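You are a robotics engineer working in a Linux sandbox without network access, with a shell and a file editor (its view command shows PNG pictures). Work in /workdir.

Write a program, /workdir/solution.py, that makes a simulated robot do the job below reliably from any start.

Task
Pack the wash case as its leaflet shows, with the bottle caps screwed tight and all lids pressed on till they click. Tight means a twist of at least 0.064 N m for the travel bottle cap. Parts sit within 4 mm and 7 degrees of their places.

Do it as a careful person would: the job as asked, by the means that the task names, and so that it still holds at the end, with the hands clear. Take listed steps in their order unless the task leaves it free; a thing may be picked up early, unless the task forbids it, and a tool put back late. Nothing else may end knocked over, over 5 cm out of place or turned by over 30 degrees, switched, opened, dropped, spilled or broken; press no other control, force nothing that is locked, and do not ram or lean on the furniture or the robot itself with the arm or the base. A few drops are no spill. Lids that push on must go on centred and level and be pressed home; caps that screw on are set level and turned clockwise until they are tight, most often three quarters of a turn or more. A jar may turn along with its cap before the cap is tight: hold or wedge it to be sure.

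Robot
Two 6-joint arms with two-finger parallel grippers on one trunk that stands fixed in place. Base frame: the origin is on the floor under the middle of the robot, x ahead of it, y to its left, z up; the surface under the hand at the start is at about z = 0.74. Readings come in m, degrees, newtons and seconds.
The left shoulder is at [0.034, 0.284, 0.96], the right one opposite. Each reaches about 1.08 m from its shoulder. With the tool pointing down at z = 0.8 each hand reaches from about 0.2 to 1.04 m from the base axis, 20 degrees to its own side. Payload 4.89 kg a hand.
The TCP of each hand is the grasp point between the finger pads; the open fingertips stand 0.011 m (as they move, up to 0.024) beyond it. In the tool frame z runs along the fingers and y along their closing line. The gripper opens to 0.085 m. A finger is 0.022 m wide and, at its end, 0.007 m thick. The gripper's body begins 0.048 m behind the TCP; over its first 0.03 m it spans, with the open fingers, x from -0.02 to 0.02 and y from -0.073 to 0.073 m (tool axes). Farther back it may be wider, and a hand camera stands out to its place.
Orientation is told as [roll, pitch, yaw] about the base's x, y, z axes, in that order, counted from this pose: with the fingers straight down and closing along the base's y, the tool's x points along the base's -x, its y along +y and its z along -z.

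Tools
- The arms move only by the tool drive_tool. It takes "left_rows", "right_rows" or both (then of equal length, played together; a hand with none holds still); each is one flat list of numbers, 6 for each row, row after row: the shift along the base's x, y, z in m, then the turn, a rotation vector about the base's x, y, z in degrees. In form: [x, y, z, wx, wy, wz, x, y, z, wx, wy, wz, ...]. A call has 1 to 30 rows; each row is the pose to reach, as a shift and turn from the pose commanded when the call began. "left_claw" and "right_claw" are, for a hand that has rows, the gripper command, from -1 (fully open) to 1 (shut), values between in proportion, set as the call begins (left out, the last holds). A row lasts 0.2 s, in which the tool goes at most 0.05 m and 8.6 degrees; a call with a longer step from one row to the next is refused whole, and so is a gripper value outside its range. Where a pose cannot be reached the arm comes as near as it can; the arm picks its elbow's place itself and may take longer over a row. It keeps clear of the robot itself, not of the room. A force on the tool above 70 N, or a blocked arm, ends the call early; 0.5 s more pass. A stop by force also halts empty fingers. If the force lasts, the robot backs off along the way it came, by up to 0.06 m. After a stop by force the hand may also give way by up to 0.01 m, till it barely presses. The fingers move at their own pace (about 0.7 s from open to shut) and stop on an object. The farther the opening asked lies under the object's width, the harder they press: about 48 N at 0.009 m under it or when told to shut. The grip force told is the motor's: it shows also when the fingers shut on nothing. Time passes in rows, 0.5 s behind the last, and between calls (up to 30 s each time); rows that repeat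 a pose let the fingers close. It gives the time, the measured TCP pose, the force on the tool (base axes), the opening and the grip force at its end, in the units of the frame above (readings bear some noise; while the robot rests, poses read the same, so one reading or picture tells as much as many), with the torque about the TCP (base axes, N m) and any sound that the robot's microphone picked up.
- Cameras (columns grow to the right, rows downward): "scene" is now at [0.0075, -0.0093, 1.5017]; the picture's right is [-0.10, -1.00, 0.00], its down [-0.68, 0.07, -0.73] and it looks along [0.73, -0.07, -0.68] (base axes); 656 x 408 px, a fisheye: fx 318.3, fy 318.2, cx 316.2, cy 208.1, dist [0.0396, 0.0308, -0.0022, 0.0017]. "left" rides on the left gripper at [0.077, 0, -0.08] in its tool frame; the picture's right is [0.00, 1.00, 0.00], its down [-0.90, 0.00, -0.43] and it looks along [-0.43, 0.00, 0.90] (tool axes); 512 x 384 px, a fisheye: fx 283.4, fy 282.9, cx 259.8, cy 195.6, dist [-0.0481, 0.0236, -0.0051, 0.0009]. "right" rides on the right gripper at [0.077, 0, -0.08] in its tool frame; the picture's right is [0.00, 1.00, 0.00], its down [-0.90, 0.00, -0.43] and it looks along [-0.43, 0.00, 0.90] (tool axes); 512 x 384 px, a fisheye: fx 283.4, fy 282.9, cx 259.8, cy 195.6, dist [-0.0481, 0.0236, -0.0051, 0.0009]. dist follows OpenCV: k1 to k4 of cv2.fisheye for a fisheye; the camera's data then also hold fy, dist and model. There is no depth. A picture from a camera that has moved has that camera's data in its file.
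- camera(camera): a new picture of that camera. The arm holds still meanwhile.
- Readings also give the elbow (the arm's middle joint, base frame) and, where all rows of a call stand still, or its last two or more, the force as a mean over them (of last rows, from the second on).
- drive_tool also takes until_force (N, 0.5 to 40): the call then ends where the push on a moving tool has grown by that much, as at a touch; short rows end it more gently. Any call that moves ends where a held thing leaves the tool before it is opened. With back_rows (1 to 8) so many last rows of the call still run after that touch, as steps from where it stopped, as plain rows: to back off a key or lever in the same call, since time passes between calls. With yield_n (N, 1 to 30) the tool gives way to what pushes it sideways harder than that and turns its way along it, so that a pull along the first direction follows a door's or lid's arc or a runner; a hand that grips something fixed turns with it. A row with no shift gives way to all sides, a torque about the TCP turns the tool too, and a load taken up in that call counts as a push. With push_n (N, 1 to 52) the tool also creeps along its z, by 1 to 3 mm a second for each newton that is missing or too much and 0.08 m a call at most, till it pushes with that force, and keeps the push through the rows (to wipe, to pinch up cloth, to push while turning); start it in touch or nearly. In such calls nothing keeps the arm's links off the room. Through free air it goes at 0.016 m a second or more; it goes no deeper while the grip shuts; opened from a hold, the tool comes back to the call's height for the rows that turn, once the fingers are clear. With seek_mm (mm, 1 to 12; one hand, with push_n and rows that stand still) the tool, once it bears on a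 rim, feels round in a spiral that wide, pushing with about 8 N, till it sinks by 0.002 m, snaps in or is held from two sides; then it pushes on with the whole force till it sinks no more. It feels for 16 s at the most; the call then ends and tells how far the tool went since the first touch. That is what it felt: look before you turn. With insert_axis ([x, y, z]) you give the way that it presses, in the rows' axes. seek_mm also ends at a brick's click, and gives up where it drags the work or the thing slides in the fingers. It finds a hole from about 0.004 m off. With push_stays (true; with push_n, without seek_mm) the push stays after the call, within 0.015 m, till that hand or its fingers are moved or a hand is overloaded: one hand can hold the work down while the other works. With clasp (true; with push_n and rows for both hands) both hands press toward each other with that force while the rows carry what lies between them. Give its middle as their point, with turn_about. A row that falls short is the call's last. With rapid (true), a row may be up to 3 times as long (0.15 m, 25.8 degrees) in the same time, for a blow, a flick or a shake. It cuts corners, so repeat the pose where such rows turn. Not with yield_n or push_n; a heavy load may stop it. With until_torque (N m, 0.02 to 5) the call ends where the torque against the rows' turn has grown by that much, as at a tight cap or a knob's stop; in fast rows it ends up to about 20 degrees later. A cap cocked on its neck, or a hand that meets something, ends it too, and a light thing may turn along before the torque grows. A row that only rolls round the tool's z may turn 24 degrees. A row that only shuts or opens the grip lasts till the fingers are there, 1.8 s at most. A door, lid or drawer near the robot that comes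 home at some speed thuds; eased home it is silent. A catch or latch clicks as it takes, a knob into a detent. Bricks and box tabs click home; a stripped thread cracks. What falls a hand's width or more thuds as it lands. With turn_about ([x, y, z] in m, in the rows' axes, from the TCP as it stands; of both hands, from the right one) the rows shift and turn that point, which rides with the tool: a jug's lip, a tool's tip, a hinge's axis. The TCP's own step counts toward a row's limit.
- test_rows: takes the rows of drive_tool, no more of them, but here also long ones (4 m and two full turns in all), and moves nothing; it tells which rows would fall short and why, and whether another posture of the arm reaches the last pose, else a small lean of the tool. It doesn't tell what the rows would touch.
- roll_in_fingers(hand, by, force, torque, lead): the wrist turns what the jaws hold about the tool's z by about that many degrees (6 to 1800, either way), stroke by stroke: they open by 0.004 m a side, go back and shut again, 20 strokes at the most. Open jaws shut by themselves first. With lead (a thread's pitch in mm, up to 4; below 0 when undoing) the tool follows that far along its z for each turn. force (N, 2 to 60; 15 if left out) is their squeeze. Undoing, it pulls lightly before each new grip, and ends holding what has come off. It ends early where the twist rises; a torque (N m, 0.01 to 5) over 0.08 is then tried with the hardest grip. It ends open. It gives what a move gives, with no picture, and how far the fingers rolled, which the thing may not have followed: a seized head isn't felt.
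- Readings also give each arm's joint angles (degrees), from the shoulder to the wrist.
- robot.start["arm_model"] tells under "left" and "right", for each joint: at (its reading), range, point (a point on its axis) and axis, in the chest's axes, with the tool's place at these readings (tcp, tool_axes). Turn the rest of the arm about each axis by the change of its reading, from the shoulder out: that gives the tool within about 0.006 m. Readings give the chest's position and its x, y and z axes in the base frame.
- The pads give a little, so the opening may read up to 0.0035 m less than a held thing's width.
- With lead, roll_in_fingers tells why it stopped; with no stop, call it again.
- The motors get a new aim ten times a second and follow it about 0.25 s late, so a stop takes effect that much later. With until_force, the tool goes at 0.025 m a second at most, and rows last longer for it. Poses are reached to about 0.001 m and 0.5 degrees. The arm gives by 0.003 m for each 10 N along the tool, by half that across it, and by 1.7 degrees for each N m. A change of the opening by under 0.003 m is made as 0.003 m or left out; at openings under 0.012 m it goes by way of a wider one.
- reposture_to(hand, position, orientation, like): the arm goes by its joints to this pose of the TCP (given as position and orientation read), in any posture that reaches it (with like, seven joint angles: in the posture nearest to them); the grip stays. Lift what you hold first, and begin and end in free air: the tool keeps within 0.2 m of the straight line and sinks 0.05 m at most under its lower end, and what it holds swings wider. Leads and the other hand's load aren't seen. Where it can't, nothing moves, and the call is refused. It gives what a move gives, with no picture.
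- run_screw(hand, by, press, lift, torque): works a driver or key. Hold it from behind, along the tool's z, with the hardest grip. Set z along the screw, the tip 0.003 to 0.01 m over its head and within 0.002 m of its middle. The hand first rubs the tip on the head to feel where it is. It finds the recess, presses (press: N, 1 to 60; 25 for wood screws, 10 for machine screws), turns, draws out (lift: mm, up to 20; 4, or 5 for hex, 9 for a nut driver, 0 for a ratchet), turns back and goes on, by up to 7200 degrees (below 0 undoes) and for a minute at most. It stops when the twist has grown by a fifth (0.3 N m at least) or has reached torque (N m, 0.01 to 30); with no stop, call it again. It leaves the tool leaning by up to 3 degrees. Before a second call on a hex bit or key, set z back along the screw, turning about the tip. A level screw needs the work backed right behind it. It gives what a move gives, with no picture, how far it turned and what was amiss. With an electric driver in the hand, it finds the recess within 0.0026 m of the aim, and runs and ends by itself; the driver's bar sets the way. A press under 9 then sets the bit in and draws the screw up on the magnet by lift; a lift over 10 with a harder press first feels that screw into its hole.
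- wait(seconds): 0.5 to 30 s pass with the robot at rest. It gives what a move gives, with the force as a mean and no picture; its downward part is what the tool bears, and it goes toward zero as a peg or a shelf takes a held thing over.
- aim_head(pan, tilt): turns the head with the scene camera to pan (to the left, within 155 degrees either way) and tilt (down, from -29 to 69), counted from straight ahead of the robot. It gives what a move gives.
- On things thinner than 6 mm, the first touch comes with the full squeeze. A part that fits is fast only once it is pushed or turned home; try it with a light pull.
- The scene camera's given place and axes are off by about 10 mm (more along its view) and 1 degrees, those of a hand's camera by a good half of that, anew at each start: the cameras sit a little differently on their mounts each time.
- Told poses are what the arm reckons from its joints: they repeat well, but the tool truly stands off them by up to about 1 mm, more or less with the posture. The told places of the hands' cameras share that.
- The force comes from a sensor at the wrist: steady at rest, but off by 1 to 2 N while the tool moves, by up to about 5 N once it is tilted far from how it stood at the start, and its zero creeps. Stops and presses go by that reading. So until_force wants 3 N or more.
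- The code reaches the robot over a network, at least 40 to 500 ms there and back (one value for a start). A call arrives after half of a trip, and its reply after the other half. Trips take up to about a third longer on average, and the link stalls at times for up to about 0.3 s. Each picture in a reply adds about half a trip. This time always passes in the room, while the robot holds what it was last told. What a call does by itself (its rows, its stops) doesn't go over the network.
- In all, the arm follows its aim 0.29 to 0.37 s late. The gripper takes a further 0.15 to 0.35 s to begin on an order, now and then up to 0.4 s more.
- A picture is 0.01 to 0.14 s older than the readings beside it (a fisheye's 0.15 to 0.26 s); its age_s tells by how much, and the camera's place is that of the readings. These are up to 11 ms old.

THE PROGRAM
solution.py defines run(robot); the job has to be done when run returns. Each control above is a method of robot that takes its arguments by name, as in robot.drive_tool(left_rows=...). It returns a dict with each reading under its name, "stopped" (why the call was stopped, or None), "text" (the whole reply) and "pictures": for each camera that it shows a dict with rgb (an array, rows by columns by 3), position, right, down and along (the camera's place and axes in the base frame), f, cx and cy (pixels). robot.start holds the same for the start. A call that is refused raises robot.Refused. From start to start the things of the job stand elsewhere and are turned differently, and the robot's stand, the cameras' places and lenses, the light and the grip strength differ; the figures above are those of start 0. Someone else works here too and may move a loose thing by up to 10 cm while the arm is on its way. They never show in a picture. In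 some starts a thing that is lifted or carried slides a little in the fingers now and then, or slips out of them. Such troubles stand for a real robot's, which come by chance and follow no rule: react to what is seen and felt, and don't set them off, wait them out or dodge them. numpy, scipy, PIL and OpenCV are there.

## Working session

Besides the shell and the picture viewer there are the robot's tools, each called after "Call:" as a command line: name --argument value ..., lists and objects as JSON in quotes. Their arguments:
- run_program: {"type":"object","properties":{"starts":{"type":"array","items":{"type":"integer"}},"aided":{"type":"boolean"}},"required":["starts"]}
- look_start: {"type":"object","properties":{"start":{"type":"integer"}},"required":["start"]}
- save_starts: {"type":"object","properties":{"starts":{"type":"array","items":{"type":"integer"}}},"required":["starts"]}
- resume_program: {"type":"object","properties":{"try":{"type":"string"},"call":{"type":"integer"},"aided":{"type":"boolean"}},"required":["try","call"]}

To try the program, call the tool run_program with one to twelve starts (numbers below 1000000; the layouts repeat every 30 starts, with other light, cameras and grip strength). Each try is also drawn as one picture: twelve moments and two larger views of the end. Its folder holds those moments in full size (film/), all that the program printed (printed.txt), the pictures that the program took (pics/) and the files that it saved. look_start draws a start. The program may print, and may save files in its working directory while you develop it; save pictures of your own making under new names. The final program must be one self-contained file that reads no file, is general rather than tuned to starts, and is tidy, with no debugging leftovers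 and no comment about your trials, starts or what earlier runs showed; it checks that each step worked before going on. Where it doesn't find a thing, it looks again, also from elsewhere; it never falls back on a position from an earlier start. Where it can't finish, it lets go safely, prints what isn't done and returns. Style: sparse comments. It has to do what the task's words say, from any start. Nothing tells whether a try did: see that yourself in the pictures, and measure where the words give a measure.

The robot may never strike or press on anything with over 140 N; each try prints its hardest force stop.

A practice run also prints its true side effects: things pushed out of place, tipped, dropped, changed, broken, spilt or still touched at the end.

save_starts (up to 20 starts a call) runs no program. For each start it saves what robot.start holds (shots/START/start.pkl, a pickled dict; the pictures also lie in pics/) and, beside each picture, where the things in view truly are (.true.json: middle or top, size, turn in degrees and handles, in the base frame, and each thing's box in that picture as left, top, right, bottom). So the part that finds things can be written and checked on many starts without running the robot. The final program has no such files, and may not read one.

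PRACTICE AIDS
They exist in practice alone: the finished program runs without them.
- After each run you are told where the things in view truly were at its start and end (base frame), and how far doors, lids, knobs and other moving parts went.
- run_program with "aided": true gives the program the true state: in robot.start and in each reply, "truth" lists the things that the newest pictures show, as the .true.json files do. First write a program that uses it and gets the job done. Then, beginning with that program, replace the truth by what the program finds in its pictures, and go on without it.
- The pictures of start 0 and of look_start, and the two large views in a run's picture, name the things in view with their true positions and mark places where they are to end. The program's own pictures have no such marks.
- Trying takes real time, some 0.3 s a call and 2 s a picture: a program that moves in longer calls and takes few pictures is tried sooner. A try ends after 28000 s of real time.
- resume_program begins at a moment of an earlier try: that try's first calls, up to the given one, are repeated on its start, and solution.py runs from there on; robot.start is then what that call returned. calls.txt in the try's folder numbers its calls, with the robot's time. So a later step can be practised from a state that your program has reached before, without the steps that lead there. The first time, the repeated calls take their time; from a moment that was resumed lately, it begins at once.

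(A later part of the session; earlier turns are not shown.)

```bash
cd /workdir/dev/src; cat 30_view.py 35_fit.py
```

```text
# ---------------------------------------------------------------- pictures

# Log red/green and log blue/green against the table's wood: a span, its tolerance, the least brightness.
COLOURS = {
    "wood": ((0.03, -0.05), (-0.02, 0.04), 0.03, -1.0),
    "pink": ((0.12, 0.35), (0.65, 0.57), 0.06, -1.5),
    "green": ((-0.42, 0.10), (-0.95, -0.10), 0.065, -1.8),
    "yellow": ((-0.10, -0.27), (0.02, -1.30), 0.07, -1.5),
    "orange": ((0.20, -0.20), (0.50, -0.85), 0.08, -1.8),
    "peach": ((0.11, -0.02), (0.26, -0.10), 0.035, -0.4),
    "purple": ((-0.04, 0.55), (0.22, 1.15), 0.07, -1.8),
    "teal": ((-0.55, 0.27), (-1.20, 0.30), 0.065, -1.8),
    "red": ((0.32, 0.23), (1.10, 0.24), 0.07, -1.5),
    "soap": ((-0.13, 0.115), (-0.165, 0.16), 0.02, -0.8),
    "white": ((-0.16, 0.235), (-0.205, 0.285), 0.02, -0.6),
    "tray": ((-0.245, 0.33), (-0.285, 0.37), 0.02, -0.9),
    "navy": ((-0.33, 0.48), (-0.47, 0.66), 0.05, -2.2),
}

# What glare or shade can make of a colour, and how far that counts.
ALIKE = {"white": {"soap": 0.6}, "tray": {"white": 0.6}, "red": {"pink": 0.8}, "orange": {"peach": 0.9, "red": 0.6}}


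def label_colours(rgb):
    logs = np.log(cv2.GaussianBlur(rgb, (0, 0), 0.8) + 8)
    tone = np.dstack([logs[..., 0] - logs[..., 1], logs[..., 2] - logs[..., 1], logs.max(-1)])
    sample = tone[::3, ::3].reshape(-1, 3)
    sample = sample[sample[:, 2] > 3.7]
    wood = np.array([0.205, -0.30, 4.7])
    for spread in (0.2, 0.12, 0.08):
        near = norm(sample[:, :2] - wood[:2]) < spread
        if near.sum() > 100:
            wood = np.median(sample[near], axis=0)
    a, b, light = cv2.split((tone - wood).astype(np.float32))
    best = np.full(a.shape, 3.0, np.float32)
    labels = np.full(a.shape, -1, np.int8)
    for index, ((a0, b0), (a1, b1), tolerance, darkest) in enumerate(COLOURS.values()):
        da, db = a1 - a0, b1 - b0
        along = np.clip(((a - a0) * da + (b - b0) * db) / (da * da + db * db), 0, 1)
        miss = np.hypot(a - a0 - along * da, b - b0 - along * db) / tolerance
        better = (miss < best) & (light > darkest)
        best[better], labels[better] = miss[better], index
    return labels, light


def told_pose(picture):
    u, _, v = np.linalg.svd(np.c_[picture["right"], picture["down"], picture["along"]])
    pose = frame(picture["position"])
    pose[:3, :3] = u @ v
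    return pose


class View:
    """A picture with its lens and place; a hand's picture also knows where the fingers were."""

    def __init__(self, picture, hand=None):
        self.rgb = np.asarray(picture["rgb"], np.float32)
        self.labels, self.light = label_colours(self.rgb)
        self.told = told_pose(picture)
        self.focus = np.array([picture["f"], picture["fy"]])
        self.centre = np.array([picture["cx"], picture["cy"]])
        self.lens = np.r_[np.asarray(picture["dist"], float)[::-1], 1.0]
        self.hand = hand
        if hand:
            self.tool, self.opening = hand.pose, hand.opening

    @property
    def pose(self):
        return self.tool @ self.hand.mount if self.hand else self.told

    def project(self, points):
        pose = self.pose
        local = (points - pose[:3, 3]) @ pose[:3, :3]
        off_axis = np.hypot(local[..., 0], local[..., 1]) + 1e-12
        angle = np.minimum(np.arctan2(off_axis, local[..., 2]), 1.7)
        bent = angle * np.polyval(self.lens, angle * angle)
        return self.centre + self.focus * local[..., :2] * (bent / off_axis)[..., None]

    def rays(self, pixels):
        offset = (pixels - self.centre) / self.focus
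        angle = norm(offset)
        for _ in range(6):
            angle = norm(offset) / np.polyval(self.lens, angle * angle)
        return np.c_[unit(offset) * np.sin(angle)[:, None], np.cos(angle)] @ self.pose[:3, :3].T

    def edges(self):
        """The direction of the edges as a doubled angle, of length near 1 on the crest of a clear one."""
        logs = np.log(cv2.GaussianBlur(self.rgb, (0, 0), 1.2) + 8)
        doubled = ((cv2.Sobel(logs, -1, 1, 0) + 1j * cv2.Sobel(logs, -1, 0, 1)) ** 2).sum(-1)
        doubled /= cv2.dilate(np.abs(doubled), np.ones((5, 5))) + 0.2
        return np.dstack([doubled.real, doubled.imag]).astype(np.float32)

    def remoteness(self, point):
        """The distance to a point, counted longer towards the picture's edge; infinite outside it."""
        half = np.array(self.labels.shape[::-1]) / 2
        offset = self.project(point) - half
        inside = (np.abs(offset) < half).all()
        return norm(self.pose[:3, 3] - point) * (1 + (norm(offset) / 260) ** 2) if inside else np.inf

    def where(self, colour):
        weights = {colour: 1.0, **ALIKE.get(colour, {})}
        return np.array([weights.get(name, 0) for name in COLOURS] + [0], np.float32)[self.labels]

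    def cover(self, clouds, grow=0):
        """Mask of the pixels that convex point clouds cover."""
        mask = np.zeros(self.labels.shape, np.uint8)
        for cloud in clouds:
            hull = cv2.convexHull(self.project(cloud).astype(np.float32))
            cv2.fillConvexPoly(mask, np.round(hull * 8).astype(np.int32), 1, shift=3)
        return widened(mask, grow)


def widened(image, cells):
    return cv2.dilate(image, cv2.getStructuringElement(cv2.MORPH_ELLIPSE, (2 * cells + 1,) * 2))


def sample(image, pixels, outside=0.0, smooth=cv2.INTER_LINEAR):
    return cv2.remap(image, pixels.astype(np.float32), None, smooth, borderValue=outside)
# ---------------------------------------------------------------- fitting shapes to pictures

def outline(view, kind, pose, count=90):
    """Points along a thing's silhouette, with its direction there, in the base frame."""
    to_camera = inverse(view.pose) @ pose
    hulls = []
    for solid in kind.seen:
        local = put(to_camera, solid.points)
        if local[:, 2].min() < 0.01:
            return np.zeros((0, 3)), np.zeros((0, 3))
        flat = local[:, :2] / local[:, 2:]
        order = cv2.convexHull(flat.astype(np.float32), returnPoints=False).ravel()
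        order = np.r_[order, order[0]]
        hulls.append((solid.points[order], flat[order]))
    spacing = sum(norm(np.diff(flat, axis=0)).sum() for _, flat in hulls) / (3 * count)
    points, directions = [], []
    for ring, seen in hulls:
        run = np.r_[0, np.cumsum(norm(np.diff(seen, axis=0)))]
        marks = np.arange(spacing / 2, run[-1], spacing)
        here = np.stack([np.interp(marks, run, axis) for axis in ring.T], -1)
        along = unit(np.diff(ring, axis=0)[np.searchsorted(run, marks) - 1])
        local = put(to_camera, here)
        keep = np.ones(len(here), bool)
        for other, flat in hulls:
            if other is not ring:
                sides = unit(np.diff(flat, axis=0))
                offset = (local[:, :2] / local[:, 2:])[:, None] - flat[:-1]
                keep &= (sides[:, 0] * offset[..., 1] - sides[:, 1] * offset[..., 0]).min(1) < -0.002
        points.append(here[keep])
        directions.append(along[keep])
    chosen = np.linspace(0, sum(map(len, points)), count, endpoint=False).astype(int)
    points, directions = [np.vstack(points)[chosen]], [np.vstack(directions)[chosen]]
    for x, y, radius in kind.holes:
        points.append(np.c_[MM * ((x, y) + radius * CIRCLE), np.full(len(CIRCLE), kind.height)])
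        directions.append(np.c_[CIRCLE[:, ::-1] * (-1, 1), np.zeros(len(CIRCLE))])
    return put(pose, np.vstack(points)), np.vstack(directions) @ pose[:3, :3].T


def trace(view, own, hidden, points, directions, reach, lenient=False):
    """Looks across an outline for the edge of the colour `own`; if lenient, any clear edge will do instead.

    Gives the visible points, their normals in the picture, and the pixels of the edge (NaN if none).
    """
    pixels = view.project(points)
    height, width = hidden.shape
    column, row = np.clip(np.round(pixels).astype(int), 0, (width - 1, height - 1)).T
    shown = (hidden[row, column] == 0) & (np.abs(pixels - (width / 2, height / 2)) < (width / 2 - 5, height / 2 - 5)).all(1)
    points, pixels = points[shown], pixels[shown]
    if not len(points):
        return points, pixels, pixels
    along = unit(view.project(points + 1e-4 * directions[shown]) - pixels)
    normals = along[:, ::-1] * (1, -1)
    steps = np.arange(-reach - 4, reach + 4.1, 0.5)
    line = pixels[:, None] + normals[:, None] * steps[:, None]
    colour = sum(sample(view.rgb, line + aside * along[:, None], smooth=cv2.INTER_CUBIC) for aside in (-1.3, 0, 1.3))
    colour = (colour + np.roll(colour, 1, 1) + np.roll(colour, -1, 1)) / 9
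    own = cv2.blur(sample(own, line), (4, 1))
    change = np.roll(colour, -1, 1) - np.roll(colour, 1, 1)
    # Shading changes brightness, the edge changes hue too: brightness counts less.
    brighter = dot(change, unit(np.roll(colour, 4, 1) + 1))
    strength = np.sqrt(np.maximum(dot(change, change) - 0.92 * brighter ** 2, 0))
    before, after = np.roll(strength, 1, 1), np.roll(strength, -1, 1)
    contrast = np.roll(own, 5, 1) - 0.8 * np.roll(own, -5, 1)
    usable = (contrast > 0.3) & (strength > 1.2)
    if lenient:
        usable |= (contrast > -0.2) & (strength > max(2.5, 3.5 * np.percentile(strength, 30)))
    usable &= (strength >= before) & (strength > after) & (np.abs(steps) <= reach) & (sample(hidden, line, 1) == 0)
    score = usable * np.maximum(contrast, 0.25) * np.sqrt(strength) * np.exp(-0.5 * (steps / reach) ** 2)
    best = np.arange(len(points)), score.argmax(1)
    bend = np.minimum(before[best] + after[best] - 2 * strength[best], -1e-6)
    offset = steps[best[1]] + 0.25 * (before[best] - after[best]) / bend
    return points, normals, pixels + normals * np.where(usable[best], offset, np.nan)[:, None]


@dataclass
class Fit:
    pose: np.ndarray
    shown: int
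    matched: int

    @property
    def share(self):
        return self.matched / (self.shown + 5)

    @property
    def sure(self):
        return self.matched >= 28 and self.share >= 0.52

    @property
    def absent(self):
        return self.shown >= 45 and self.share < 0.25


def fit(kind, pose, views, masks, give, about=None, floor=0.0, reach=12.0, lenient=False, calibrate=False):
    """Moves `pose` till the outline lies on the edges in all views.

    `give` is how far it is expected to move along (mm) and round (degrees) the axes of `about`.
    With `calibrate`, the mount of the views' camera is corrected as well.
    """
    about = pose if about is None else about
    relative = inverse(about) @ pose
    scale = np.r_[give, np.array([8, 8, 8, 1, 1, 1]) * calibrate] * np.tile(np.repeat([MM, np.pi / 180], 3), 2)
    owns = [view.where(kind.colour) for view in views]
    state = np.zeros(12)
    hand = views[0].hand
    mount = hand.mount if calibrate else None
    for span in np.maximum(reach * 0.6 ** np.arange(np.ceil(np.log(reach / 2) / np.log(1 / 0.6)) + 2), 2):
        rows, misses, shown = [], [], 0
        for view, own, hidden in zip(views, owns, masks):
            points, directions = outline(view, kind, pose, 160 if kind is CASE else 90)
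            above = points[:, 2] > floor
            points, normals, edges = trace(view, own, hidden, points[above], directions[above], span, lenient)
            shown += len(points)
            found = np.isfinite(edges[:, 0])
            points, normals, edges = points[found], normals[found], edges[found]
            pixels = view.project(points)
            slope = dot(view.project(points + 1e-5 * np.eye(3)[:, None]) - pixels, normals).T / 1e-5
            pivot, camera = (pose @ inverse(relative))[:3, 3], view.pose
            rows.append(np.c_[slope @ about[:3, :3], np.cross(points - pivot, slope) @ about[:3, :3],
                              -slope @ camera[:3, :3], -np.cross(points - camera[:3, 3], slope) @ camera[:3, :3]])
            misses.append(dot(edges - pixels, normals))
        rows, misses = np.vstack(rows) * scale, np.concatenate(misses)
        step = np.zeros(12)
        for tolerance in (1.0, 0.5, 0.25, 0.25):
            weighted = rows.T / (1 + ((misses - rows @ step) / (span * tolerance)) ** 2)
            step = np.linalg.solve(weighted @ rows + np.eye(12), weighted @ misses - state)
        state += step
        change = state * scale
        pose = about @ frame(change[:3], np.degrees(change[3:6])) @ relative
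        if calibrate:
            hand.mount = mount @ frame(change[6:9], np.degrees(change[9:]))
    return Fit(pose, shown, int((np.abs(misses - rows @ step) < 1.1).sum()))


class Imprint:
    """The edges that a part shows when just gripped, from which to tell how it has slid between the pads."""

    def __init__(self, part, view, hidden):
        edges = view.edges()
        own = view.cover([put(part.pose, solid.points) for solid in part.kind.seen], 2) > hidden
        rows, columns = np.argwhere(own & (norm(edges) > 0.55)).T
        chosen = slice(None, None, len(rows) // 500 + 1)
        self.edges = edges[rows[chosen], columns[chosen]]
        rays = view.rays(np.c_[columns, rows][chosen])
        points = view.pose[:3, 3] + rays[:, None] * np.arange(0.05, 0.25, MM / 2)[:, None]
        gaps = np.min([solid.distance(put(inverse(part.pose), points)) for solid in part.kind.seen], axis=0)
        points = points[np.arange(len(points)), np.maximum(gaps, 0).argmin(1)]
        self.points = put(inverse(part.pose), points)
        pads = part.pose @ upright(0, part.hold.aside * MM, (part.hold.tips + 8) * MM)
        pads = upright(*pads[:3, 3], tool_angles(view.tool)[0])
        self.pads_in_tool, self.part_in_pads = inverse(view.tool) @ pads, inverse(pads) @ part.pose

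    def slid(self, slides):
        """The part's poses in the tool frame after slides: across and up (mm), and round the closing line."""
        poses = np.tile(np.eye(4), (len(slides), 1, 1))
        poses[:, :3, :3] = Rotation.from_euler("y", slides[:, 2:], degrees=True).as_matrix()
        poses[:, (0, 2), 3] = slides[:, :2] * MM
        return self.pads_in_tool @ poses @ self.part_in_pads

    def follow(self, view, local):
        """The part's pose in the tool frame if one matches clearly better than `local`, else None."""
        if len(self.points) < 30:
            return None
        edges = view.edges()

        def match(poses):
            return dot(sample(edges, view.project(put(view.tool @ poses, self.points))), self.edges).mean(1)

        present = match(local[None])[0]
        if present > 0.72 * dot(self.edges, self.edges).mean():
            return None
        best = np.array([0, -9, 0])
        for steps, size in (((24, 13, 8), 1.0), ((3, 3, 3), 0.3)):
            grid = np.stack(np.meshgrid(*[np.arange(-n, n + 1) for n in steps]), -1).reshape(-1, 3)
            slides = best + grid * size * (0.75, 1.0, 1.5)
            scores = np.concatenate([match(self.slid(some)) for some in np.array_split(slides, 20)])
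            scores -= 0.012 * norm(slides / (2, 4, 3))
            best = slides[scores.argmax()]
        return self.slid(best[None])[0] if present < 0.72 * scores.max() else None
```

```bash
cd /workdir/dev/src; cat 40_arm.py 45_world.py
```

```text
# ---------------------------------------------------------------- the arm and the gripper

def tip_reach(opening):
    """How far the fingertips stand beyond the TCP."""
    return np.sqrt(0.0575 ** 2 - (opening / 2 - 0.0055) ** 2) - 0.033


def link(sections, spacing):
    """Surface points of a bar through sections (half width in x, y from, y to, z), all in mm."""
    sections = np.array(sections, float)
    points = []
    for start, end in zip(sections, sections[1:]):
        for half, inner, outer, z in np.linspace(start, end, int(np.abs(end - start).max() / spacing) + 2):
            points += [(x, y, z) for x in np.linspace(-half, half, int(2 * half / spacing) + 2) for y in (inner, outer)]
    return MM * np.array(points)


@lru_cache(maxsize=None)
def gripper(opening):
    """The gripper's convex pieces as point clouds in the tool frame."""
    pad, tip = opening / 2 / MM, tip_reach(opening) / MM
    elbow = 73 - 0.0021 * (85 - 2 * pad) ** 2
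    finger = [link([(11, pad, pad + 7.5, tip), (11, pad, pad + 7.5, tip - 38)], 7),
              link([(7.5, pad + 7, pad + 13, tip - 6), (7.5, pad + 7, pad + 13, tip - 40)], 8),
              link([(18, pad + 2, pad + 14, tip - 38), (16, pad + 1, pad + 31, tip - 45),
                    (15, pad + 18, pad + 33, tip - 54)], 9),
              link([(15, pad + 18, pad + 33, tip - 54), (15, elbow - 18, elbow, tip - 92)], 15),
              link([(20, pad + 1, pad + 15, tip - 44), (20, 6, 21, -75)], 20)]
    palm = link([(16, -18, 18, -48), (20, -42, 42, -78)], 16)
    return finger + [piece * (1, -1, 1) for piece in finger] + [palm]


# The hand's body, its camera and the block opposite, as spheres in the tool frame.
HAND_SPHERES = MM * np.array([(0, 0, -125, 46), (0, 0, -165, 44), (0, 0, -205, 44), (78, 0, -96, 21),
                              (52, 0, -110, 12), (-42, 0, -92, 21), (-42, 0, -108, 21)])
ARM_RADIUS = 0.062


def grasp(hold, turn, tilt):
    """The tool's pose in the frame of a part that it grips, tilted about the closing line."""
    slant = np.radians(min(abs(tilt), 90))
    height = hold.tips + 10 * np.cos(slant) + 11 * np.sin(slant)
    return (upright(0, hold.aside * MM, height * MM) @ tool_pose((0, 0, 0), hold.yaw + turn, tilt)
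            @ frame((0, 0, 10 * MM - tip_reach(hold.width * MM))))


@lru_cache(maxsize=None)
def pad(opening):
    """Points all over the face of one finger, in the tool frame."""
    x, back = np.meshgrid(np.linspace(-11, 11, 15) * MM, np.linspace(0, 36, 25) * MM)
    return np.c_[x.ravel(), np.full(x.size, opening / 2), tip_reach(opening) - back.ravel()]


@dataclass
class Posture:
    """What the arm does for each of some tool poses; the excess tells how far that is beyond its limits."""
    excess: np.ndarray
    bend: np.ndarray
    wrist: np.ndarray
    yaw: np.ndarray
    joints: np.ndarray


def posture(side, poses):
    axis, across = poses[..., :3, 2], poses[..., :3, 0]
    base = np.array([0.06, 0.42 * side, 0.96])
    outer = poses[..., :3, 3] - 0.2422 * axis
    span = outer - base
    heading = (np.arctan2(span[..., 1], span[..., 0])
               + side * np.arcsin(np.minimum(0.134 / norm(span[..., :2]), 1)))
    ahead = np.stack([np.cos(heading), np.sin(heading), 0 * heading], -1)
    normal = np.cross(UP, ahead)
    middle_axis = unit(np.cross(axis, normal))
    inner = outer - 0.1 * middle_axis
    out, up = dot(inner - base, ahead), inner[..., 2] - base[2]
    bend = np.arccos(np.clip((out ** 2 + up ** 2 - 0.425 ** 2 - 0.392 ** 2) / (2 * 0.425 * 0.392), -1, 1))
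    shoulder = np.arctan2(out, up) - np.arctan2(0.392 * np.sin(bend), 0.425 + 0.392 * np.cos(bend))
    elbow = base + 0.425 * (np.sin(shoulder)[..., None] * ahead + np.cos(shoulder)[..., None] * UP)
    forearm_end = inner + 0.134 * side * normal
    wrist = np.degrees(np.arctan2(dot(np.cross(middle_axis, across), axis), -dot(middle_axis, across)))
    yaw = np.degrees(np.arctan2(-across[..., 1], -across[..., 0]))
    yaw = wrist + np.degrees(heading) + wrap(yaw - wrist - np.degrees(heading))
    bend = np.degrees(bend)
    excess = np.max([14 - bend, bend - 135, np.abs(wrist) - 168, 150 * (np.abs(dot(axis, normal)) - 0.92)], axis=0)
    joints = np.stack([outer, inner, forearm_end, (2 * forearm_end + elbow) / 3, elbow], -2)
    return Posture(excess, bend, wrist, yaw, joints)


def spheres(side, poses, opening, load=None, every=1):
    """Middles, for each tool pose, and radii of spheres that stand for the arm, the hand and what it holds."""
    points = np.vstack(gripper(opening) + ([] if load is None else [load]))[::every]
    joints = posture(side, poses).joints
    radii = np.r_[np.zeros(len(points)), HAND_SPHERES[:, 3], np.full(joints.shape[-2], ARM_RADIUS)]
    return np.concatenate([put(poses, np.vstack([points, HAND_SPHERES[:, :3]])), joints], -2), radii
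# ---------------------------------------------------------------- the table and what stands on it

TABLE_SIZE = np.array([0.60, 1.05])


def plan_grid(pose, size, cell, z):
    """Points of a level grid round `pose`; rows run along its x."""
    x, y = np.meshgrid(*(np.arange(-(n // 2), n // 2 + 1) * cell for n in np.round(np.divide(size, cell))),
                       indexing="ij")
    return put(pose, np.stack([x, y, np.full(x.shape, z - pose[2, 3])], -1))


def find_table(views, guess=None):
    """Pose of the table top: the rectangle of its size that holds the most wood."""
    marks = [np.where(view.labels == 0, 1, -0.05 * (view.light > -0.6)).astype(np.float32) for view in views]
    stages = [(0.01, 2.0, 30, 0.6)] * (guess is None) + [(0.004, 0.5, 5, 0.05), (0.002, 0.15, 3, 0.008)]
    pose = upright(0.7, 0, TABLE) if guess is None else guess
    for cell, step, steps, slack in stages:
        size = np.round(TABLE_SIZE / cell / 2).astype(int) * 2 + 1
        extent = TABLE_SIZE + 2 * slack + (0.9 if slack > 0.1 else 0.06)
        grid = plan_grid(pose, extent, cell, TABLE)
        wood = sum(sample(mark, view.project(grid)) for view, mark in zip(views, marks))
        middle = (np.array(wood.shape[::-1]) - 1) / 2
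        best = -np.inf
        for yaw in np.arange(-steps, steps + 1) * step:
            turned = cv2.warpAffine(wood, cv2.getRotationMatrix2D(middle, -yaw, 1), wood.shape[::-1])
            held = cv2.blur(turned, tuple(size[::-1]), borderType=cv2.BORDER_CONSTANT)
            _, most, _, at = cv2.minMaxLoc(held)
            if most > best:
                best, found = most, pose @ upright(yaw=yaw) @ upright(*((at - middle)[::-1] * cell))
        pose = found
    return pose if best > 0.2 else None


def find_leaflet(views, table):
    """Pose of the middle of the leaflet's lower edge: the foremost place of its size that hides the wood."""
    best = -np.inf
    for yaw in np.arange(-15, 16, 1.5):
        pose = table @ upright(0.19, 0, 0, yaw)
        grid = plan_grid(pose, (0.36, 0.64), 0.004, TABLE)
        wood = np.max([sample(view.where("wood"), view.project(grid)) for view in views], axis=0)
        score = -cv2.blur(wood, (103, 47)) - 0.004 * np.arange(len(grid))[:, None] / 4
        score = score[23:-23, 52:-52]
        if score.max() > best:
            at = np.unravel_index(score.argmax(), score.shape)
            best, found = score.max(), upright(*grid[23:, 52:][at], yaw_of(pose)) @ upright(-0.093)
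    return found


# The walls in the table's frame, and the leaflet on its stand in its own.
BACK_WALL, LEFT_WALL, LEFT_WALL_END = 0.325, 0.548, -0.64
LEAFLET_SLOPE, LEAFLET_HEIGHT, LEAFLET_HALF_WIDTH, LEAFLET_DEPTH = 0.52, 0.27, 0.215, 0.195
LEAFLET = np.array([(x, y, z) for z in np.linspace(0, LEAFLET_HEIGHT, 6) for x in (LEAFLET_SLOPE * z, LEAFLET_DEPTH)
                    for y in np.linspace(-LEAFLET_HALF_WIDTH, LEAFLET_HALF_WIDTH, 8)])

# How far a pose is expected to be off: along (mm) and round (degrees) two level axes and the upright one.
NEARLY = np.array([6, 6, 0, 0, 0, 8])
ROUGHLY = np.array([15, 15, 0, 0, 0, 8])
GRIPPED = np.array([1, 1, 0, 0, 0, 0.4])
SEATED = np.array([0.7, 0.7, 0, 0, 0, 0.7])
FREELY = np.array([15, 15, 15, 25, 25, 25])
FIXED = np.zeros(6)

ATTITUDES = [upright(yaw=heading) @ frame(turn=(0, lean, 0))
             for lean, count in zip(range(0, 181, 30), (1, 6, 10, 12, 10, 6, 1))
             for heading in np.arange(count) * 360 / count]


class Thing:
    """A part on the table, in the case or in a hand; its pose is None while it is not known."""

    def __init__(self, name, kind, host=None, seat=None):
        self.name, self.kind, self.host, self.seat = name, kind, host, seat
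        self.parent = self.local = self.last_seen = self.hold = self.rest = self.imprint = None
        self.seen_from = np.inf
        self.sought = self.fallen = self.done = False

    @property
    def pose(self):
        if self.parent is None:
            return self.local
        return None if self.parent.pose is None else self.parent.pose @ self.local

    def set(self, pose, parent=None):
        self.parent = parent
        self.local = inverse(parent.pose) @ pose if parent else pose

    def lose(self):
        """Forgets where it is; lost from a hand or from the case, it may have landed any way round."""
        self.last_seen = self.middle if self.pose is not None else self.last_seen
        self.fallen |= self.parent is not None
        self.set(None)
        self.seen_from, self.sought = np.inf, False

    @property
    def middle(self):
        return put(self.pose, self.kind.seen[0].middle[None])[0]

    @property
    def home(self):
        return self.host.pose @ frame(MM * np.array([self.seat.x, self.seat.y, self.seat.z]))

    def stands_on(self, other):
        return isinstance(self.parent, Thing) and (self.parent is other or self.parent.stands_on(other))

    @property
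    def floor(self):
        """The height under which the tray hides it."""
        return TABLE + CASE.height + 0.5 * MM if isinstance(self.parent, Thing) else 0.0

    def clouds(self):
        return [np.maximum(put(self.pose, solid.points), (-9, -9, self.floor)) for solid in self.kind.solids]


class World:
    def __init__(self, things):
        self.things, self.case = things, things[0]
        self.table = self.leaflet = None

    def known(self):
        return [thing for thing in self.things if thing.pose is not None]

    def missing(self):
        return [thing for thing in self.things if thing.local is None]

    def standing(self):
        return [thing for thing in self.known() if not isinstance(thing.parent, Hand)]

    def skyline(self):
        tops = [highest(thing.pose, thing.kind.points) for thing in self.standing()]
        return max(tops + [TABLE + CASE_LID.height]) + 0.014

    def relief(self, margin):
        """A function that gives, for points, the height of whatever stands within a margin of them."""
        cell, corner = 3 * MM, np.array([0.0, -0.9])
        heights = np.full((600, 600), TABLE, np.float32)
        clouds = [cloud for thing in self.standing() for cloud in thing.clouds()]
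        for cloud in sorted(clouds, key=lambda cloud: cloud[:, 2].max()):
            hull = cv2.convexHull(np.round((cloud[:, :2] - corner) / cell).astype(np.int32))
            cv2.fillConvexPoly(heights, hull, cloud[:, 2].max())
        heights = widened(heights, round(margin / cell))
        return lambda points: sample(heights, (points[..., :2] - corner) / cell, TABLE, cv2.INTER_NEAREST)

    def edge_gap(self, points):
        return (TABLE_SIZE / 2 - np.abs(put(inverse(self.table), points)[..., :2])).min(-1)

    def room_gap(self, points):
        x, y, _ = np.moveaxis(put(inverse(self.table), points), -1, 0)
        walls = np.minimum(np.maximum(LEFT_WALL - y, LEFT_WALL_END - x), BACK_WALL - x)
        x, y, z = np.moveaxis(put(inverse(self.leaflet), points), -1, 0)
        face = (LEAFLET_SLOPE * z - x) / np.hypot(1, LEAFLET_SLOPE)
        return np.minimum(walls, np.max([face, np.abs(y) - LEAFLET_HALF_WIDTH, z - LEAFLET_HEIGHT], axis=0))

    def room_cost(self, hand, poses, points, radii, margin):
        """For each tool pose, a cost that grows as the arm nears the room or its limits, and how far it is past them."""
        arm = posture(hand.side, poses)
        gap = (self.room_gap(points) - radii).min(-1)
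        cost = (np.maximum(0.03 - gap, 0) / 0.012) ** 2 + (np.maximum(28 - arm.bend, 0) / 14) ** 2
        cost += (np.maximum(np.abs(arm.wrist) - 140, 0) / 25) ** 2
        return cost, np.maximum(arm.excess, (margin - gap) / MM)

    def crowding(self, hand, poses, opening, load=None, ignore=None, margin=MM):
        """The room's cost with one for nearing the things; infinite where the arm would touch them or the table."""
        index = np.flatnonzero(posture(hand.side, poses).excess < 0)
        points, radii = spheres(hand.side, poses[index], opening, load)
        total, excess = self.room_cost(hand, poses[index], points, radii, margin + 7 * MM)
        radii[radii == ARM_RADIUS] += 0.012
        bottoms = points[..., 2] - radii
        total[(excess > 0) | (bottoms.min(1) < TABLE + 1.5 * MM)] = np.inf
        for thing in self.standing():
            if thing is not ignore:
                middle = put(thing.pose, UP[None] * thing.kind.height / 2)[0]
                reach = np.hypot(thing.kind.radius, thing.kind.height / 2) + 0.01
                rows, columns = np.nonzero((bottoms < middle[2] + reach) & np.isfinite(total)[:, None])
                near = norm(points[rows, columns] - middle) < reach + radii[columns]
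                rows, columns = rows[near], columns[near]
                gaps = thing.kind.distance(put(inverse(thing.pose), points[rows, columns])) - radii[columns]
                gap = np.ones(len(index))
                np.minimum.at(gap, rows, gaps)
                total += np.where(gap > margin, (np.maximum(7 * MM - gap, 0) / (4 * MM)) ** 2, np.inf)
        cost = np.full(len(poses), np.inf)
        cost[index] = total
        return cost

    @staticmethod
    def fingers(view):
        pieces = [put(view.tool, piece) for piece in gripper(view.opening)] if view.hand else []
        return view.cover(pieces, 3 if view.hand and view.hand.calibrated else 14)

    def hidden(self, view, thing):
        """Mask of where the picture cannot show the thing's outline."""
        points = np.vstack(thing.clouds()[:len(thing.kind.seen)])[::7]
        rays = np.linspace(points, view.pose[:3, 3], 48)[1:]
        clouds = []
        for other in self.known():
            if other is not thing:
                in_front = not thing.stands_on(other) and other.kind.distance(put(inverse(other.pose), rays)).min() < 4 * MM
                if in_front or other.stands_on(thing) or other.kind.colour == thing.kind.colour:
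                    clouds += other.clouds()
        return view.cover(clouds, 2) | self.fingers(view)

    def measure(self, thing, views, give, guess=None, **options):
        """Fits the thing to the views that show it best; its known pose stays as it is."""
        options.setdefault("lenient", guess is None)
        known = thing.local
        if guess is not None:
            thing.set(guess, thing.parent)
        pose, middle = thing.pose, thing.middle
        views = [view for view in sorted(views, key=lambda view: view.remoteness(middle))[:4]
                 if view.remoteness(middle) < 1.2]
        masks = [self.hidden(view, thing) for view in views]
        thing.local = known
        if not views:
            return Fit(pose, 0, 0)
        give = give * np.array([1, 1, 1, 1, 1, thing.kind.oblong or thing.fallen])
        return fit(thing.kind, pose, views, masks, give, upright(*middle, yaw_of(pose)), thing.floor, **options)

    def colour_votes(self, colour, view, grids, behind=None):
        """For the points of some grids: whether the view shows the colour there, and whether it shows them at all."""
        clouds = [put(self.leaflet, LEAFLET)]
        clouds += [cloud for thing in self.known() if thing is not behind for cloud in thing.clouds()]
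        free = 1 - (view.cover(clouds, 1) | self.fingers(view)).astype(np.float32)
        both = np.dstack([view.where(colour) * free, free])
        return np.moveaxis([sample(both, view.project(grid)) for grid in grids], -1, 0)

    def candidates(self, kind, views, count):
        """Upright poses on the table at which the kind's colour fills its shape, and little round it."""
        cell = 4 * MM if kind is CASE else 2.5 * MM
        shape = kind.seen[0]
        grids = [plan_grid(self.table, TABLE_SIZE, cell, TABLE + shape.middle[2] + shape.half_height * level)
                 for level in ((0.9,) if kind.oblong else (-0.9, 0.9))]
        own, shown = sum(self.colour_votes(kind.colour, view, grids) for view in views)
        grid, filled = grids[-1], np.mean(own / (shown + 0.25), axis=0)
        size = 2 * (norm(shape.core) + shape.radius)
        best, yaws = np.zeros(filled.shape), np.zeros(filled.shape)
        for yaw in range(0, 180, 6) if kind.oblong else (0,):
            depth = shape.distance(plan_grid(upright(yaw=-yaw), (size + 0.03,) * 2, cell, shape.middle[2]))
            inner, outer = depth < 0, (depth > 5 * MM) & (depth < 14 * MM)
            patch = inner / inner.sum() - 0.5 * outer / outer.sum()
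            score = cv2.filter2D(filled, -1, patch, borderType=cv2.BORDER_CONSTANT)
            yaws[score > best] = yaw
            best = np.maximum(best, score)
        best *= self.edge_gap(grid) > 0.4 * shape.radius
        found = []
        while len(found) < count and best.max() > 0.2:
            at = np.unravel_index(best.argmax(), best.shape)
            found.append(upright(*grid[at][:2], TABLE, yaw_of(self.table) + yaws[at]))
            best[norm(grid - grid[at]) < max(0.6 * size, 0.025)] = 0
        return found

    def search(self, views):
        """Looks for the missing things in the views, the large and plain ones first."""
        things = [thing for thing in self.missing() if not thing.fallen]
        for thing in sorted(things, key=lambda thing: (thing.kind.colour == "white", -thing.kind.radius)):
            guesses = self.candidates(thing.kind, views, 5 if thing.kind.colour == "white" else 3)
            if thing.kind is CASE:
                guesses += [guess @ upright(yaw=180) for guess in guesses]
            fits = [self.measure(thing, views, ROUGHLY, guess, reach=14 if thing.kind is CASE else 8)
                    for guess in guesses]
            fits = [found for found in fits if found.sure and self.plausible(thing, found.pose, views)]
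            if fits:
                thing.set(max(fits, key=lambda found: found.share).pose)
                thing.seen_from = min(view.remoteness(thing.middle) for view in views)

    def plausible(self, thing, pose, views):
        """Whether the place is free, and whether a red part is hollow just if it should be."""
        middle = put(pose, thing.kind.seen[0].middle[None])
        if any(other.kind.distance(put(inverse(other.pose), middle))[0] < 3 * MM for other in self.standing()):
            return False
        return thing.kind.colour != "red" or (hollowness(pose, views) > 0.12) == (thing.kind is DISH)

    def observe(self, view, wanted=()):
        """Checks the loose things that the view shows, and looks for those that are missing."""
        for thing in [thing for thing in self.known() if thing.parent is None]:
            remoteness = view.remoteness(thing.middle)
            if remoteness < 0.55:
                found = self.measure(thing, [view], NEARLY, reach=8)
                moved = norm(found.pose[:3, 3] - thing.pose[:3, 3]) > 4 * MM
                if found.sure and (moved or thing in wanted or remoteness < thing.seen_from):
                    thing.set(found.pose)
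                    thing.seen_from = remoteness
                elif found.absent:
                    thing.lose()
        self.search([view])

    def sightings(self, kind, views):
        """A few points, over the table or over things, round which the views agree on the kind's colour."""
        cell, size = 6 * MM, max(kind.height, 2 * kind.radius)
        grids = np.array([plan_grid(self.table, TABLE_SIZE, cell, TABLE + z) for z in np.arange(cell / 2, 0.22, cell)])
        score = np.zeros(grids.shape[:3])
        for view in views:
            own, shown = self.colour_votes(kind.colour, view, grids, behind=self.case)
            eye = view.pose[:3, 3]
            backdrop = eye + (grids - eye) * (eye[2] - TABLE) / np.maximum(eye[2] - grids[..., 2:], MM)
            score += (1.5 * own - 0.5 * shown) * (self.edge_gap(backdrop) > 0 if kind.colour == "white" else 1)
        score = gaussian_filter(score / max(len(views), 2), 0.8)
        score[grids[..., 2] > self.relief(0.012)(grids[0]) + size] = 0
        found = []
        while len(found) < 3 and score.max() > 0.25:
            near = norm(grids - grids[np.unravel_index(score.argmax(), score.shape)]) < size
            found.append(grids[near & (score > 0.7 * score.max())].mean(0))
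            score[near] = 0
        return found

    def recognise(self, part, views, point):
        """Fits a fallen part, any way round, to what the views show near a point; tells whether it is there."""
        kind, case = part.kind, self.case
        point = next((found for found in self.sightings(kind, views) if norm(found - point) < 0.06), point)
        in_case = case.pose is not None and CASE.distance(put(inverse(case.pose), point[None]) * (1, 1, 0) + 0.01 * UP) < 0
        support = case if in_case else None
        fits = []
        for attitude in ATTITUDES:
            for yaw in (0, 45, 90, 135) if kind.oblong else (0,):
                part.set(frame(point) @ attitude @ upright(yaw=yaw) @ frame(-kind.seen[0].middle), support)
                fits.append(self.measure(part, views, FREELY, reach=14, lenient=False))
        best = max(fits, key=lambda found: found.matched / (found.shown + 30))
        part.set(best.pose, support)
        masks = [self.hidden(view, part) for view in views]
        part.set(right_way_round(kind, best.pose, views, masks), support)
        found = self.measure(part, views, FREELY, reach=5)
        if not found.sure or lowest(found.pose, kind.points) < TABLE - 5 * MM:
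            part.set(None)
        elif lean_of(found.pose) < 8 and found.pose[2, 3] < TABLE + 4 * MM:
            part.set(upright(*found.pose[:2, 3], TABLE, yaw_of(found.pose)))
            part.fallen = False
        else:
            part.set(found.pose, support)
        return part.pose is not None


def right_way_round(kind, pose, views, masks):
    """The pose or its turn end over end, whichever has the kind's mark where the views show it."""
    def contrast(pose):
        first, second = (put(pose, kind.seen[-1].ring(*ring)) for ring in kind.mark)
        normals = unit(np.cross(np.roll(first, -1, 0) - np.roll(first, 1, 0), second - first))
        normals *= np.sign(dot(normals, first - put(pose, kind.seen[0].middle[None])))[:, None]
        falls = []
        for view, hidden in zip(views, masks):
            pixels = view.project(np.linspace(first, second, 14))
            shown = (dot(normals, unit(view.pose[:3, 3] - first)) > 0.3) & ~sample(hidden, pixels, 1).any(0)
            light = sample(view.light, pixels)
            falls += list((np.maximum.accumulate(light) - light).max(0)[shown])
        return np.median(falls) if len(falls) > 10 else 0.12

    both = [pose, pose @ frame(kind.height * UP, (180, 0, 0))]
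    return max(both, key=contrast) if kind.mark else min(both, key=lean_of) if kind is SOAP else pose


def hollowness(pose, views):
    """How sharply the brightness changes across the top of a red part: little on the lid, much in the dish."""
    grid = plan_grid(pose, (0.068, 0.044), 2 * MM, pose[2, 3] + 0.02)
    for view in sorted(views, key=lambda view: view.remoteness(pose[:3, 3])):
        pixels = view.project(grid)
        red = cv2.erode(sample(view.where("red"), pixels), np.ones((3, 3))) > 0.7
        if red.mean() > 0.35:
            return np.percentile(np.hypot(*np.gradient(sample(view.light, pixels)))[red], 90)
    return 0.0
```

```bash
cd /workdir/dev/src; cat 50_hand.py 55_plan.py
```

```text
# ---------------------------------------------------------------- moving a hand

# Metres of way that a metre of each position and a degree of each angle count for.
WORTH = np.array([1, 1, 1, 0.0015, 0.0015, 0.0015])
LOWER_HALF = unit(np.array([(x - 1, y - 1, -z) for x, y, z in np.ndindex(3, 3, 2)]))


def rows_along(way, step):
    """Tool poses along a way given in coordinates, at most a step or the turn of a row apart."""
    change = np.diff(way, axis=0)
    rows = np.maximum(norm(change[:, :3]) / step, (np.abs(change[:, 3]) + norm(change[:, 4:])) / 8.2)
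    run = np.r_[0, np.cumsum(rows + 1e-9)]
    marks = np.linspace(0, run[-1], int(run[-1]) + 2)[1:]
    return [tool_pose(row[:3], *row[3:]) for row in np.stack([np.interp(marks, run, axis) for axis in way.T], -1)]


def cheapest_way(nodes, rates, start, end):
    """A smoothed chain of neighbouring nodes of a lattice that has a cost per metre at each; None if there is none."""
    number = np.arange(rates.size).reshape(rates.shape)
    start, end, rates = number[start], number[end], rates.flatten()
    rates[[start, end]] = 1
    padded = np.pad(number, 1, constant_values=-1)
    windows = np.lib.stride_tricks.sliding_window_view(padded, (3, 3, 3))[..., 1:, :, :].reshape(rates.size, -1)
    here, there = np.nonzero(windows >= 0)[0], windows[windows >= 0]
    costs = (rates[here] + rates[there]) * (norm((nodes[there] - nodes[here]) * WORTH) + 1e-6)
    graph = csr_matrix((costs, (here, there)), shape=(rates.size,) * 2)
    total, before = csgraph.dijkstra(graph, indices=start, return_predecessors=True)
    if np.isinf(total[end]):
        return None
    chain = [end]
    while chain[0] != start:
        chain.insert(0, before[chain[0]])
    return gaussian_filter1d(nodes[[start] * 3 + chain + [end] * 3], 0.8, axis=0, mode="nearest")


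class Hand:
    """One arm: its readings, the pose it was last told, and moves that keep clear of things."""

    def __init__(self, job, name):
        self.job, self.name, self.side = job, name, 1 if name == "left" else -1
        self.aim = self.pose
        self.mount = self.told_mount = inverse(self.pose) @ told_pose(job.robot.start["pictures"][name])
        self.calibrated = False
        self.parked = False

    def read(self, key):
        return np.asarray(self.job.reading[f"{self.name}_{key}"], float)

    @property
    def pose(self):
        return tool_pose(self.read("position"), *self.read("orientation")[::-1])

    @property
    def opening(self):
        return round(float(np.clip(self.read("grip_width"), 0, 0.085)), 4)

    @property
    def wrench(self):
        return np.r_[self.read("contact_force"), self.read("ft_torque")]

    @property
    def load(self):
        return next((thing for thing in self.job.world.things if thing.parent is self), None)

    def holds(self, hold):
        return self.read("grasp_force") > 2.5 and abs(self.opening / MM - hold.width) < 4.5

    def check_grip(self):
        part = self.load
        if part and not self.holds(part.hold):
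            part.lose()
            raise Trouble(f"the {part.name} slipped out of the fingers")

    def load_points(self):
        return put(self.load.local, self.load.kind.skin) if self.load else None

    def drive(self, poses, opening=None, free=True, **options):
        """Plays tool poses as rows; tells whether it got through without a stop."""
        steps = [(start, end[:3, 3] - start[:3, 3], turn_between(start, end))
                 for start, end in zip([self.aim, *poses], poses)]
        poses = [nudged(start, share * shift, share * turn) for start, shift, turn in steps
                 for share in np.linspace(0, 1, int(max(norm(shift) / 0.048, norm(turn) / 8.4)) + 2)[1:]]
        while poses:
            rows = []
            while poses and len(rows) < 180 and norm(turn_between(self.aim, poses[0])) < 170:
                last = poses.pop(0)
                rows += [*(last[:3, 3] - self.aim[:3, 3]), *turn_between(self.aim, last)]
            order = {f"{self.name}_rows": [float(value) for value in rows], **options}
            if opening is not None:
                order[f"{self.name}_claw"] = float(np.clip(1 - 2 * opening / 0.085, -1, 1))
            self.job.note(self.job.robot.drive_tool(**order))
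            self.aim = self.pose if self.job.reading["stopped"] else last
            self.check_grip()
            if self.job.reading["stopped"]:
                return False
        if free:
            miss, twist = self.pose[:3, 3] - self.aim[:3, 3], turn_between(self.aim, self.pose)
            share = 0.3 if norm(miss) < 1.5 * MM and norm(twist) < 1 else 1.0
            self.aim = nudged(self.aim, share * miss, share * twist)
        return True

    def coordinates(self, pose):
        """Position, yaw, pitch and roll, with the yaw counted the way that the wrist's range allows."""
        return np.r_[pose[:3, 3], posture(self.side, pose).yaw, tool_angles(pose)[1:]]

    def between(self, start, goal, step=0.04):
        return rows_along(np.array([self.coordinates(start), self.coordinates(goal)]), step)

    def go(self, goal, step=0.04, rest=0, **options):
        return self.drive(self.between(self.aim, goal, step) + [goal] * rest, **options)

    def grip(self, opening, free=True):
        self.drive([self.aim] * 5, opening, free)

    def push(self, force, poses=None, **options):
        """Presses straight down; the arm is then told a deeper pose than `aim` till it is free again."""
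        return self.drive(poses or [self.aim] * 6, free=False, push_n=force, insert_axis=[0, 0, -1], **options)

    def raised(self, poses, opening, load=None):
        """The poses, lifted till hand and load pass over everything on the table."""
        points, radii = spheres(self.side, poses, opening, load)
        return lifted(poses, np.maximum(self.job.world.skyline() - (points[..., 2] - radii).min(-1), 0))

    def passing(self, poses, relief):
        """The poses at the height for travel: high if empty, and low with a load, so that it cannot fall far."""
        if not self.load or self.job.world.missing():
            return self.raised(poses, self.opening, self.load_points())
        points, radii = spheres(self.side, poses, self.opening, self.load_points())
        balls = radii > 0
        shells = points[:, balls, None] + radii[balls, None, None] * LOWER_HALF
        points = np.concatenate([points[:, ~balls], shells.reshape(len(poses), -1, 3)], 1)
        return lifted(poses, (relief(points) - points[..., 2]).max(1) + 0.012)

    def route(self, goal):
        """The cheapest way over to the goal, in coordinates, through a lattice of places and stages of the turn."""
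        world = self.job.world
        start, end = self.coordinates(self.aim), self.coordinates(goal)
        length, ahead = norm(end[:2] - start[:2]), unit((end[:3] - start[:3] + 1e-9) * (1, 1, 0))
        beyond = np.array([20, 40, 60, 80, 100, 125, 150, 180, 220, 260]) * MM
        along = np.r_[-beyond[::-1], np.linspace(0, length, int(length / 0.02) + 2), length + beyond]
        across = np.r_[-beyond[::-1], 0, beyond]
        places = (along[:, None, None] * ahead + across[:, None] * np.cross(UP, ahead)).reshape(-1, 3)
        relief, nodes, rates, excesses = world.relief(0.015), [], [], []
        for stage in np.linspace(start, end, int(norm(end[3:] - start[3:]) / 15) + 2):
            poses = self.passing(shifted(tool_pose((*start[:2], stage[2]), *stage[3:]), places), relief)
            points, radii = spheres(self.side, poses, self.opening, self.load_points(), every=9)
            rate, excess = world.room_cost(self, poses, points, radii, 4 * MM)
            if self.load:
                fall = lowest(poses, self.load_points()) - TABLE
                rate += fall / 0.012 + (np.maximum(0.08 - world.edge_gap(poses[:, :3, 3]), 0) / 0.03) ** 2
            nodes.append(np.c_[poses[:, :3, 3], np.tile(stage[3:], (len(poses), 1))])
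            rates.append(1 + rate + 20 * np.maximum(excess, 0))
            excesses.append(excess)
        rates, excesses = np.reshape([rates, excesses], (2, -1, len(along), len(across)))
        ends = (0, len(beyond), len(beyond)), (len(rates) - 1, len(along) - len(beyond) - 1, len(beyond))
        rates[excesses > max(excesses[ends[0]], 0)] = np.inf
        way = cheapest_way(np.vstack(nodes), rates, *ends)
        if way is None:
            raise Trouble(f"the {self.name} hand finds no clear way")
        way = np.array([self.coordinates(pose) for pose in
                        self.passing(np.array([self.aim, *rows_along(way, 0.005)]), world.relief(0.009))])
        run = np.r_[0, np.cumsum(norm(np.diff(way * WORTH * (1, 1, 0, 1, 1, 1), axis=0)))]
        way[:, 2] = (way[:, 2] - 1.5 * np.maximum(np.abs(run[:, None] - run) - 0.005, 0)).max(1)
        return way

    def travel(self, goal, opening=None):
        self.parked = False
        if not self.load:
            self.rise()
        way = self.route(goal)
        up = rows_along(np.array([self.coordinates(self.aim), way[0]]), 0.015)
        over = rows_along(way, 0.016 if self.load else 0.04)
        if self.load:
            goal = lifted(goal, max(over[-1][2, 3] - goal[2, 3], 0))
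        down = self.between(over[-1], goal, 0.015)
        if not self.drive(up + up[-1:] + over + over[-1:] + down + [goal], opening):
            raise Trouble(f"the {self.name} hand was stopped on its way")

    def rise(self, rest=0):
        high = self.raised(self.pose, self.opening)
        goal = lifted(self.aim, high[2, 3] - self.aim[2, 3])
        if high[2, 3] - self.pose[2, 3] > 4 * MM and not self.go(goal, 0.02, rest):
            raise Trouble(f"the {self.name} hand was stopped on its way up")

    def park(self):
        if not self.parked:
            spots = np.array([tool_pose((x, y * self.side, 1.03), 0)
                              for x, y in ((0.42, 0.27), (0.36, 0.22), (0.42, 0.2), (0.3, 0.18))])
            self.travel(spots[self.job.world.crowding(self, spots, 0.085).argmin()])
            self.parked = True

    def viewpoint(self, target, distance, turn=0, slant=0):
        """A free pose from which the camera sees the target from about this side and distance."""
        outward = unit((target - (0.06, 0.42 * self.side, 0)) * (1, 1, 0))
        heading = np.degrees(np.arctan2(outward[1], outward[0]))
        eye = np.array([0.077, 0, -0.08]) + distance * unit(np.array([-0.22, 0, 1]))
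        options = np.array([(swing, lean) for swing in (0, 20, -20, 40, -40, 70, -70)
                            for lean in range(0, 56 - slant, 8)])
        poses = np.array([frame(target, lean * np.cross(outward, UP))
                          @ tool_pose((0, 0, 0), heading + turn + swing, -slant) @ frame(-eye)
                          for swing, lean in options])
        poses = self.raised(poses, self.opening, self.load_points())
        cost = self.job.world.crowding(self, poses, self.opening, self.load_points())
        cost += (options[:, 0] / 40) ** 2 + (options[:, 1] / 25) ** 2
        return poses[cost.argmin()] if cost.min() < 12 else None

    def picture(self):
        return View(self.job.robot.camera(camera=self.name)["pictures"][self.name], self)
# ---------------------------------------------------------------- choosing hands and grips

# A step is planned with a gap round the fingers; it is given up only if they would cut in by this much.
LEEWAY = -MM
TILTS = sorted(range(-180, 180, 6), key=abs)
YAWS = np.array([upright(yaw=yaw) for yaw in range(0, 360, 10)])


@dataclass
class Grip:
    """The tool's pose in a part's frame, and the part's pose against a spot on which it is then put down."""
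    hold: Hold
    grasp: np.ndarray
    rest: np.ndarray
    cost: float


def wide(hold):
    return min(hold.width + 14, 85) * MM


def ajar(hold):
    return min(hold.width + 4.5, 85) * MM


def turns(kind):
    return YAWS[::18] if kind.oblong else YAWS


def work_cost(hand, poses, opening, load=None, ignore=None, margin=MM):
    """The cost of coming down to each tool pose from above, and of leaving it again."""
    world = hand.job.world
    cost = world.crowding(hand, poses, opening, ignore=ignore, margin=margin)
    fine = np.isfinite(cost)
    high = hand.raised(poses[fine], opening, load)
    cost[fine] += world.crowding(hand, high, opening, ignore=ignore)
    cost[fine] += world.crowding(hand, backed_off(poses[fine], 0.015), opening, ignore=ignore, margin=margin) / 2
    camera_low = np.maximum(-poses[:, 2, 0], 0)
    across_body = np.maximum(-hand.side * poses[:, 1, 3] - 0.1, 0)
    return cost + (camera_low / 0.25) ** 2 + (across_body / 0.2) ** 2


def best_placing(hand, part, opening, local, goals, margin=0.0):
    """The cheapest of the goal poses for a part that sits at `local` in the hand, and its cost."""
    cost = work_cost(hand, goals @ inverse(local), opening, put(local, part.kind.points[::2]), part, margin)
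    return goals[cost.argmin()], cost.min()


def grips(part, hold, tilt):
    """The sound grips round a part at a tilt to its axis; beyond 60 degrees it is put down lying, or on its head."""
    quarters = np.sign(tilt) * np.searchsorted((60, 150), abs(tilt))
    fingers = np.vstack(gripper(wide(hold)) + gripper(hold.width * MM))
    for turn in map(yaw_of, turns(part.kind)):
        tool = grasp(hold, turn, tilt)
        roll = abs(np.degrees(np.arcsin((part.pose @ tool)[2, 1])))
        if roll > 35 or lean_of(part.pose @ tool) < 114:
            continue
        rest = frame(turn=90 * quarters * -tool[:3, 1])
        points = put(rest, part.kind.points)
        rest[:3, 3] = np.r_[-(points.min(0) + points.max(0))[:2] / 2, -points[:, 2].min()]
        cost = hold.cost + 30 * abs(quarters) + (roll / 10) ** 2
        for pose, floor in ((rest, 0), (part.pose, max(part.floor, TABLE))):
            tool = inverse(pose) @ backed_off(pose @ tool, max(floor + 2.5 * MM - lowest(pose @ tool, fingers), 0))
            cost += ((180 - lean_of(pose @ tool)) / 20) ** 2
        gaps = part.kind.distance(put(tool, pad(hold.width * MM)))
        if gaps.min() > -1.2 * MM and (gaps < 0.6 * MM).sum() >= 12:
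            yield Grip(hold, tool, rest, cost)


def plan_transfer(hands, part, goals, opening):
    """The best hand and grip to take a part to one of the goals, where the fingers open as `opening` has it."""
    best, least = None, np.inf
    for tilt in TILTS if part.fallen else TILTS[:17]:
        for hold in part.kind.holds:
            options = [grip for grip in grips(part, hold, tilt) if grip.cost < least]
            for hand in hands if options else ():
                costs = work_cost(hand, part.pose @ np.array([grip.grasp for grip in options]), wide(hold))
                costs += [grip.cost + 0.7 * hand.parked for grip in options]
                for index in np.argsort(costs)[:1 + part.kind.oblong]:
                    grip, cost = options[index], costs[index]
                    if cost < least:
                        cost += best_placing(hand, part, opening(hold), inverse(grip.grasp), goals @ grip.rest)[1]
                    if cost < least:
                        best, least = (hand, grip), cost
    return best


def plan_stroke(hands, cap):
    """A hand, its tilt, and the tool yaws from and to which it can turn the cap in one go."""
    hold = CAP.holds[0]
    best, least = None, np.inf
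    for tilt in TILTS[:9]:
        for hand in hands:
            poses = cap.pose @ YAWS[::-1] @ grasp(hold, 0, tilt)
            cost = hand.job.world.crowding(hand, poses, ajar(hold) + 4 * MM, ignore=cap)
            wrists = posture(hand.side, poses).wrist
            for first in np.flatnonzero(work_cost(hand, poses, wide(hold), ignore=cap) < 12):
                order = np.roll(np.arange(len(poses)), -first)
                going = (cost[order[1:]] < 6) & (np.abs(np.diff(wrists[order])) < 40)
                steps = np.argmin(np.r_[going, False])
                total = (tilt / 10) ** 2 + 120 / max(steps, 1) + 0.7 * hand.parked + cost[order[:steps + 1]].mean()
                if steps >= 4 and total < least:
                    best, least = (hand, inverse(cap.pose) @ poses[first], 10 * steps), total
        if least < 6:
            break
    return best


def plan_press(hands, lid):
    """A hand, and its pose with the edge of the shut fingertips on the middle of the lid."""
    best, least = None, np.inf
    for tilt in TILTS[:17]:
        for hand in hands:
            cost = (tilt / 10) ** 2 + 1.5 * hand.parked
            if cost < least:
                edge = frame((11 * MM * np.sign(tilt), 0, -tip_reach(0)))
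                poses = YAWS @ tool_pose((0, 0, lid.kind.height), 0, tilt) @ edge
                cost += work_cost(hand, lid.pose @ poses, 0.0, ignore=lid)
                if cost.min() < least:
                    best, least = (hand, poses[cost.argmin()]), cost.min()
    return best
```

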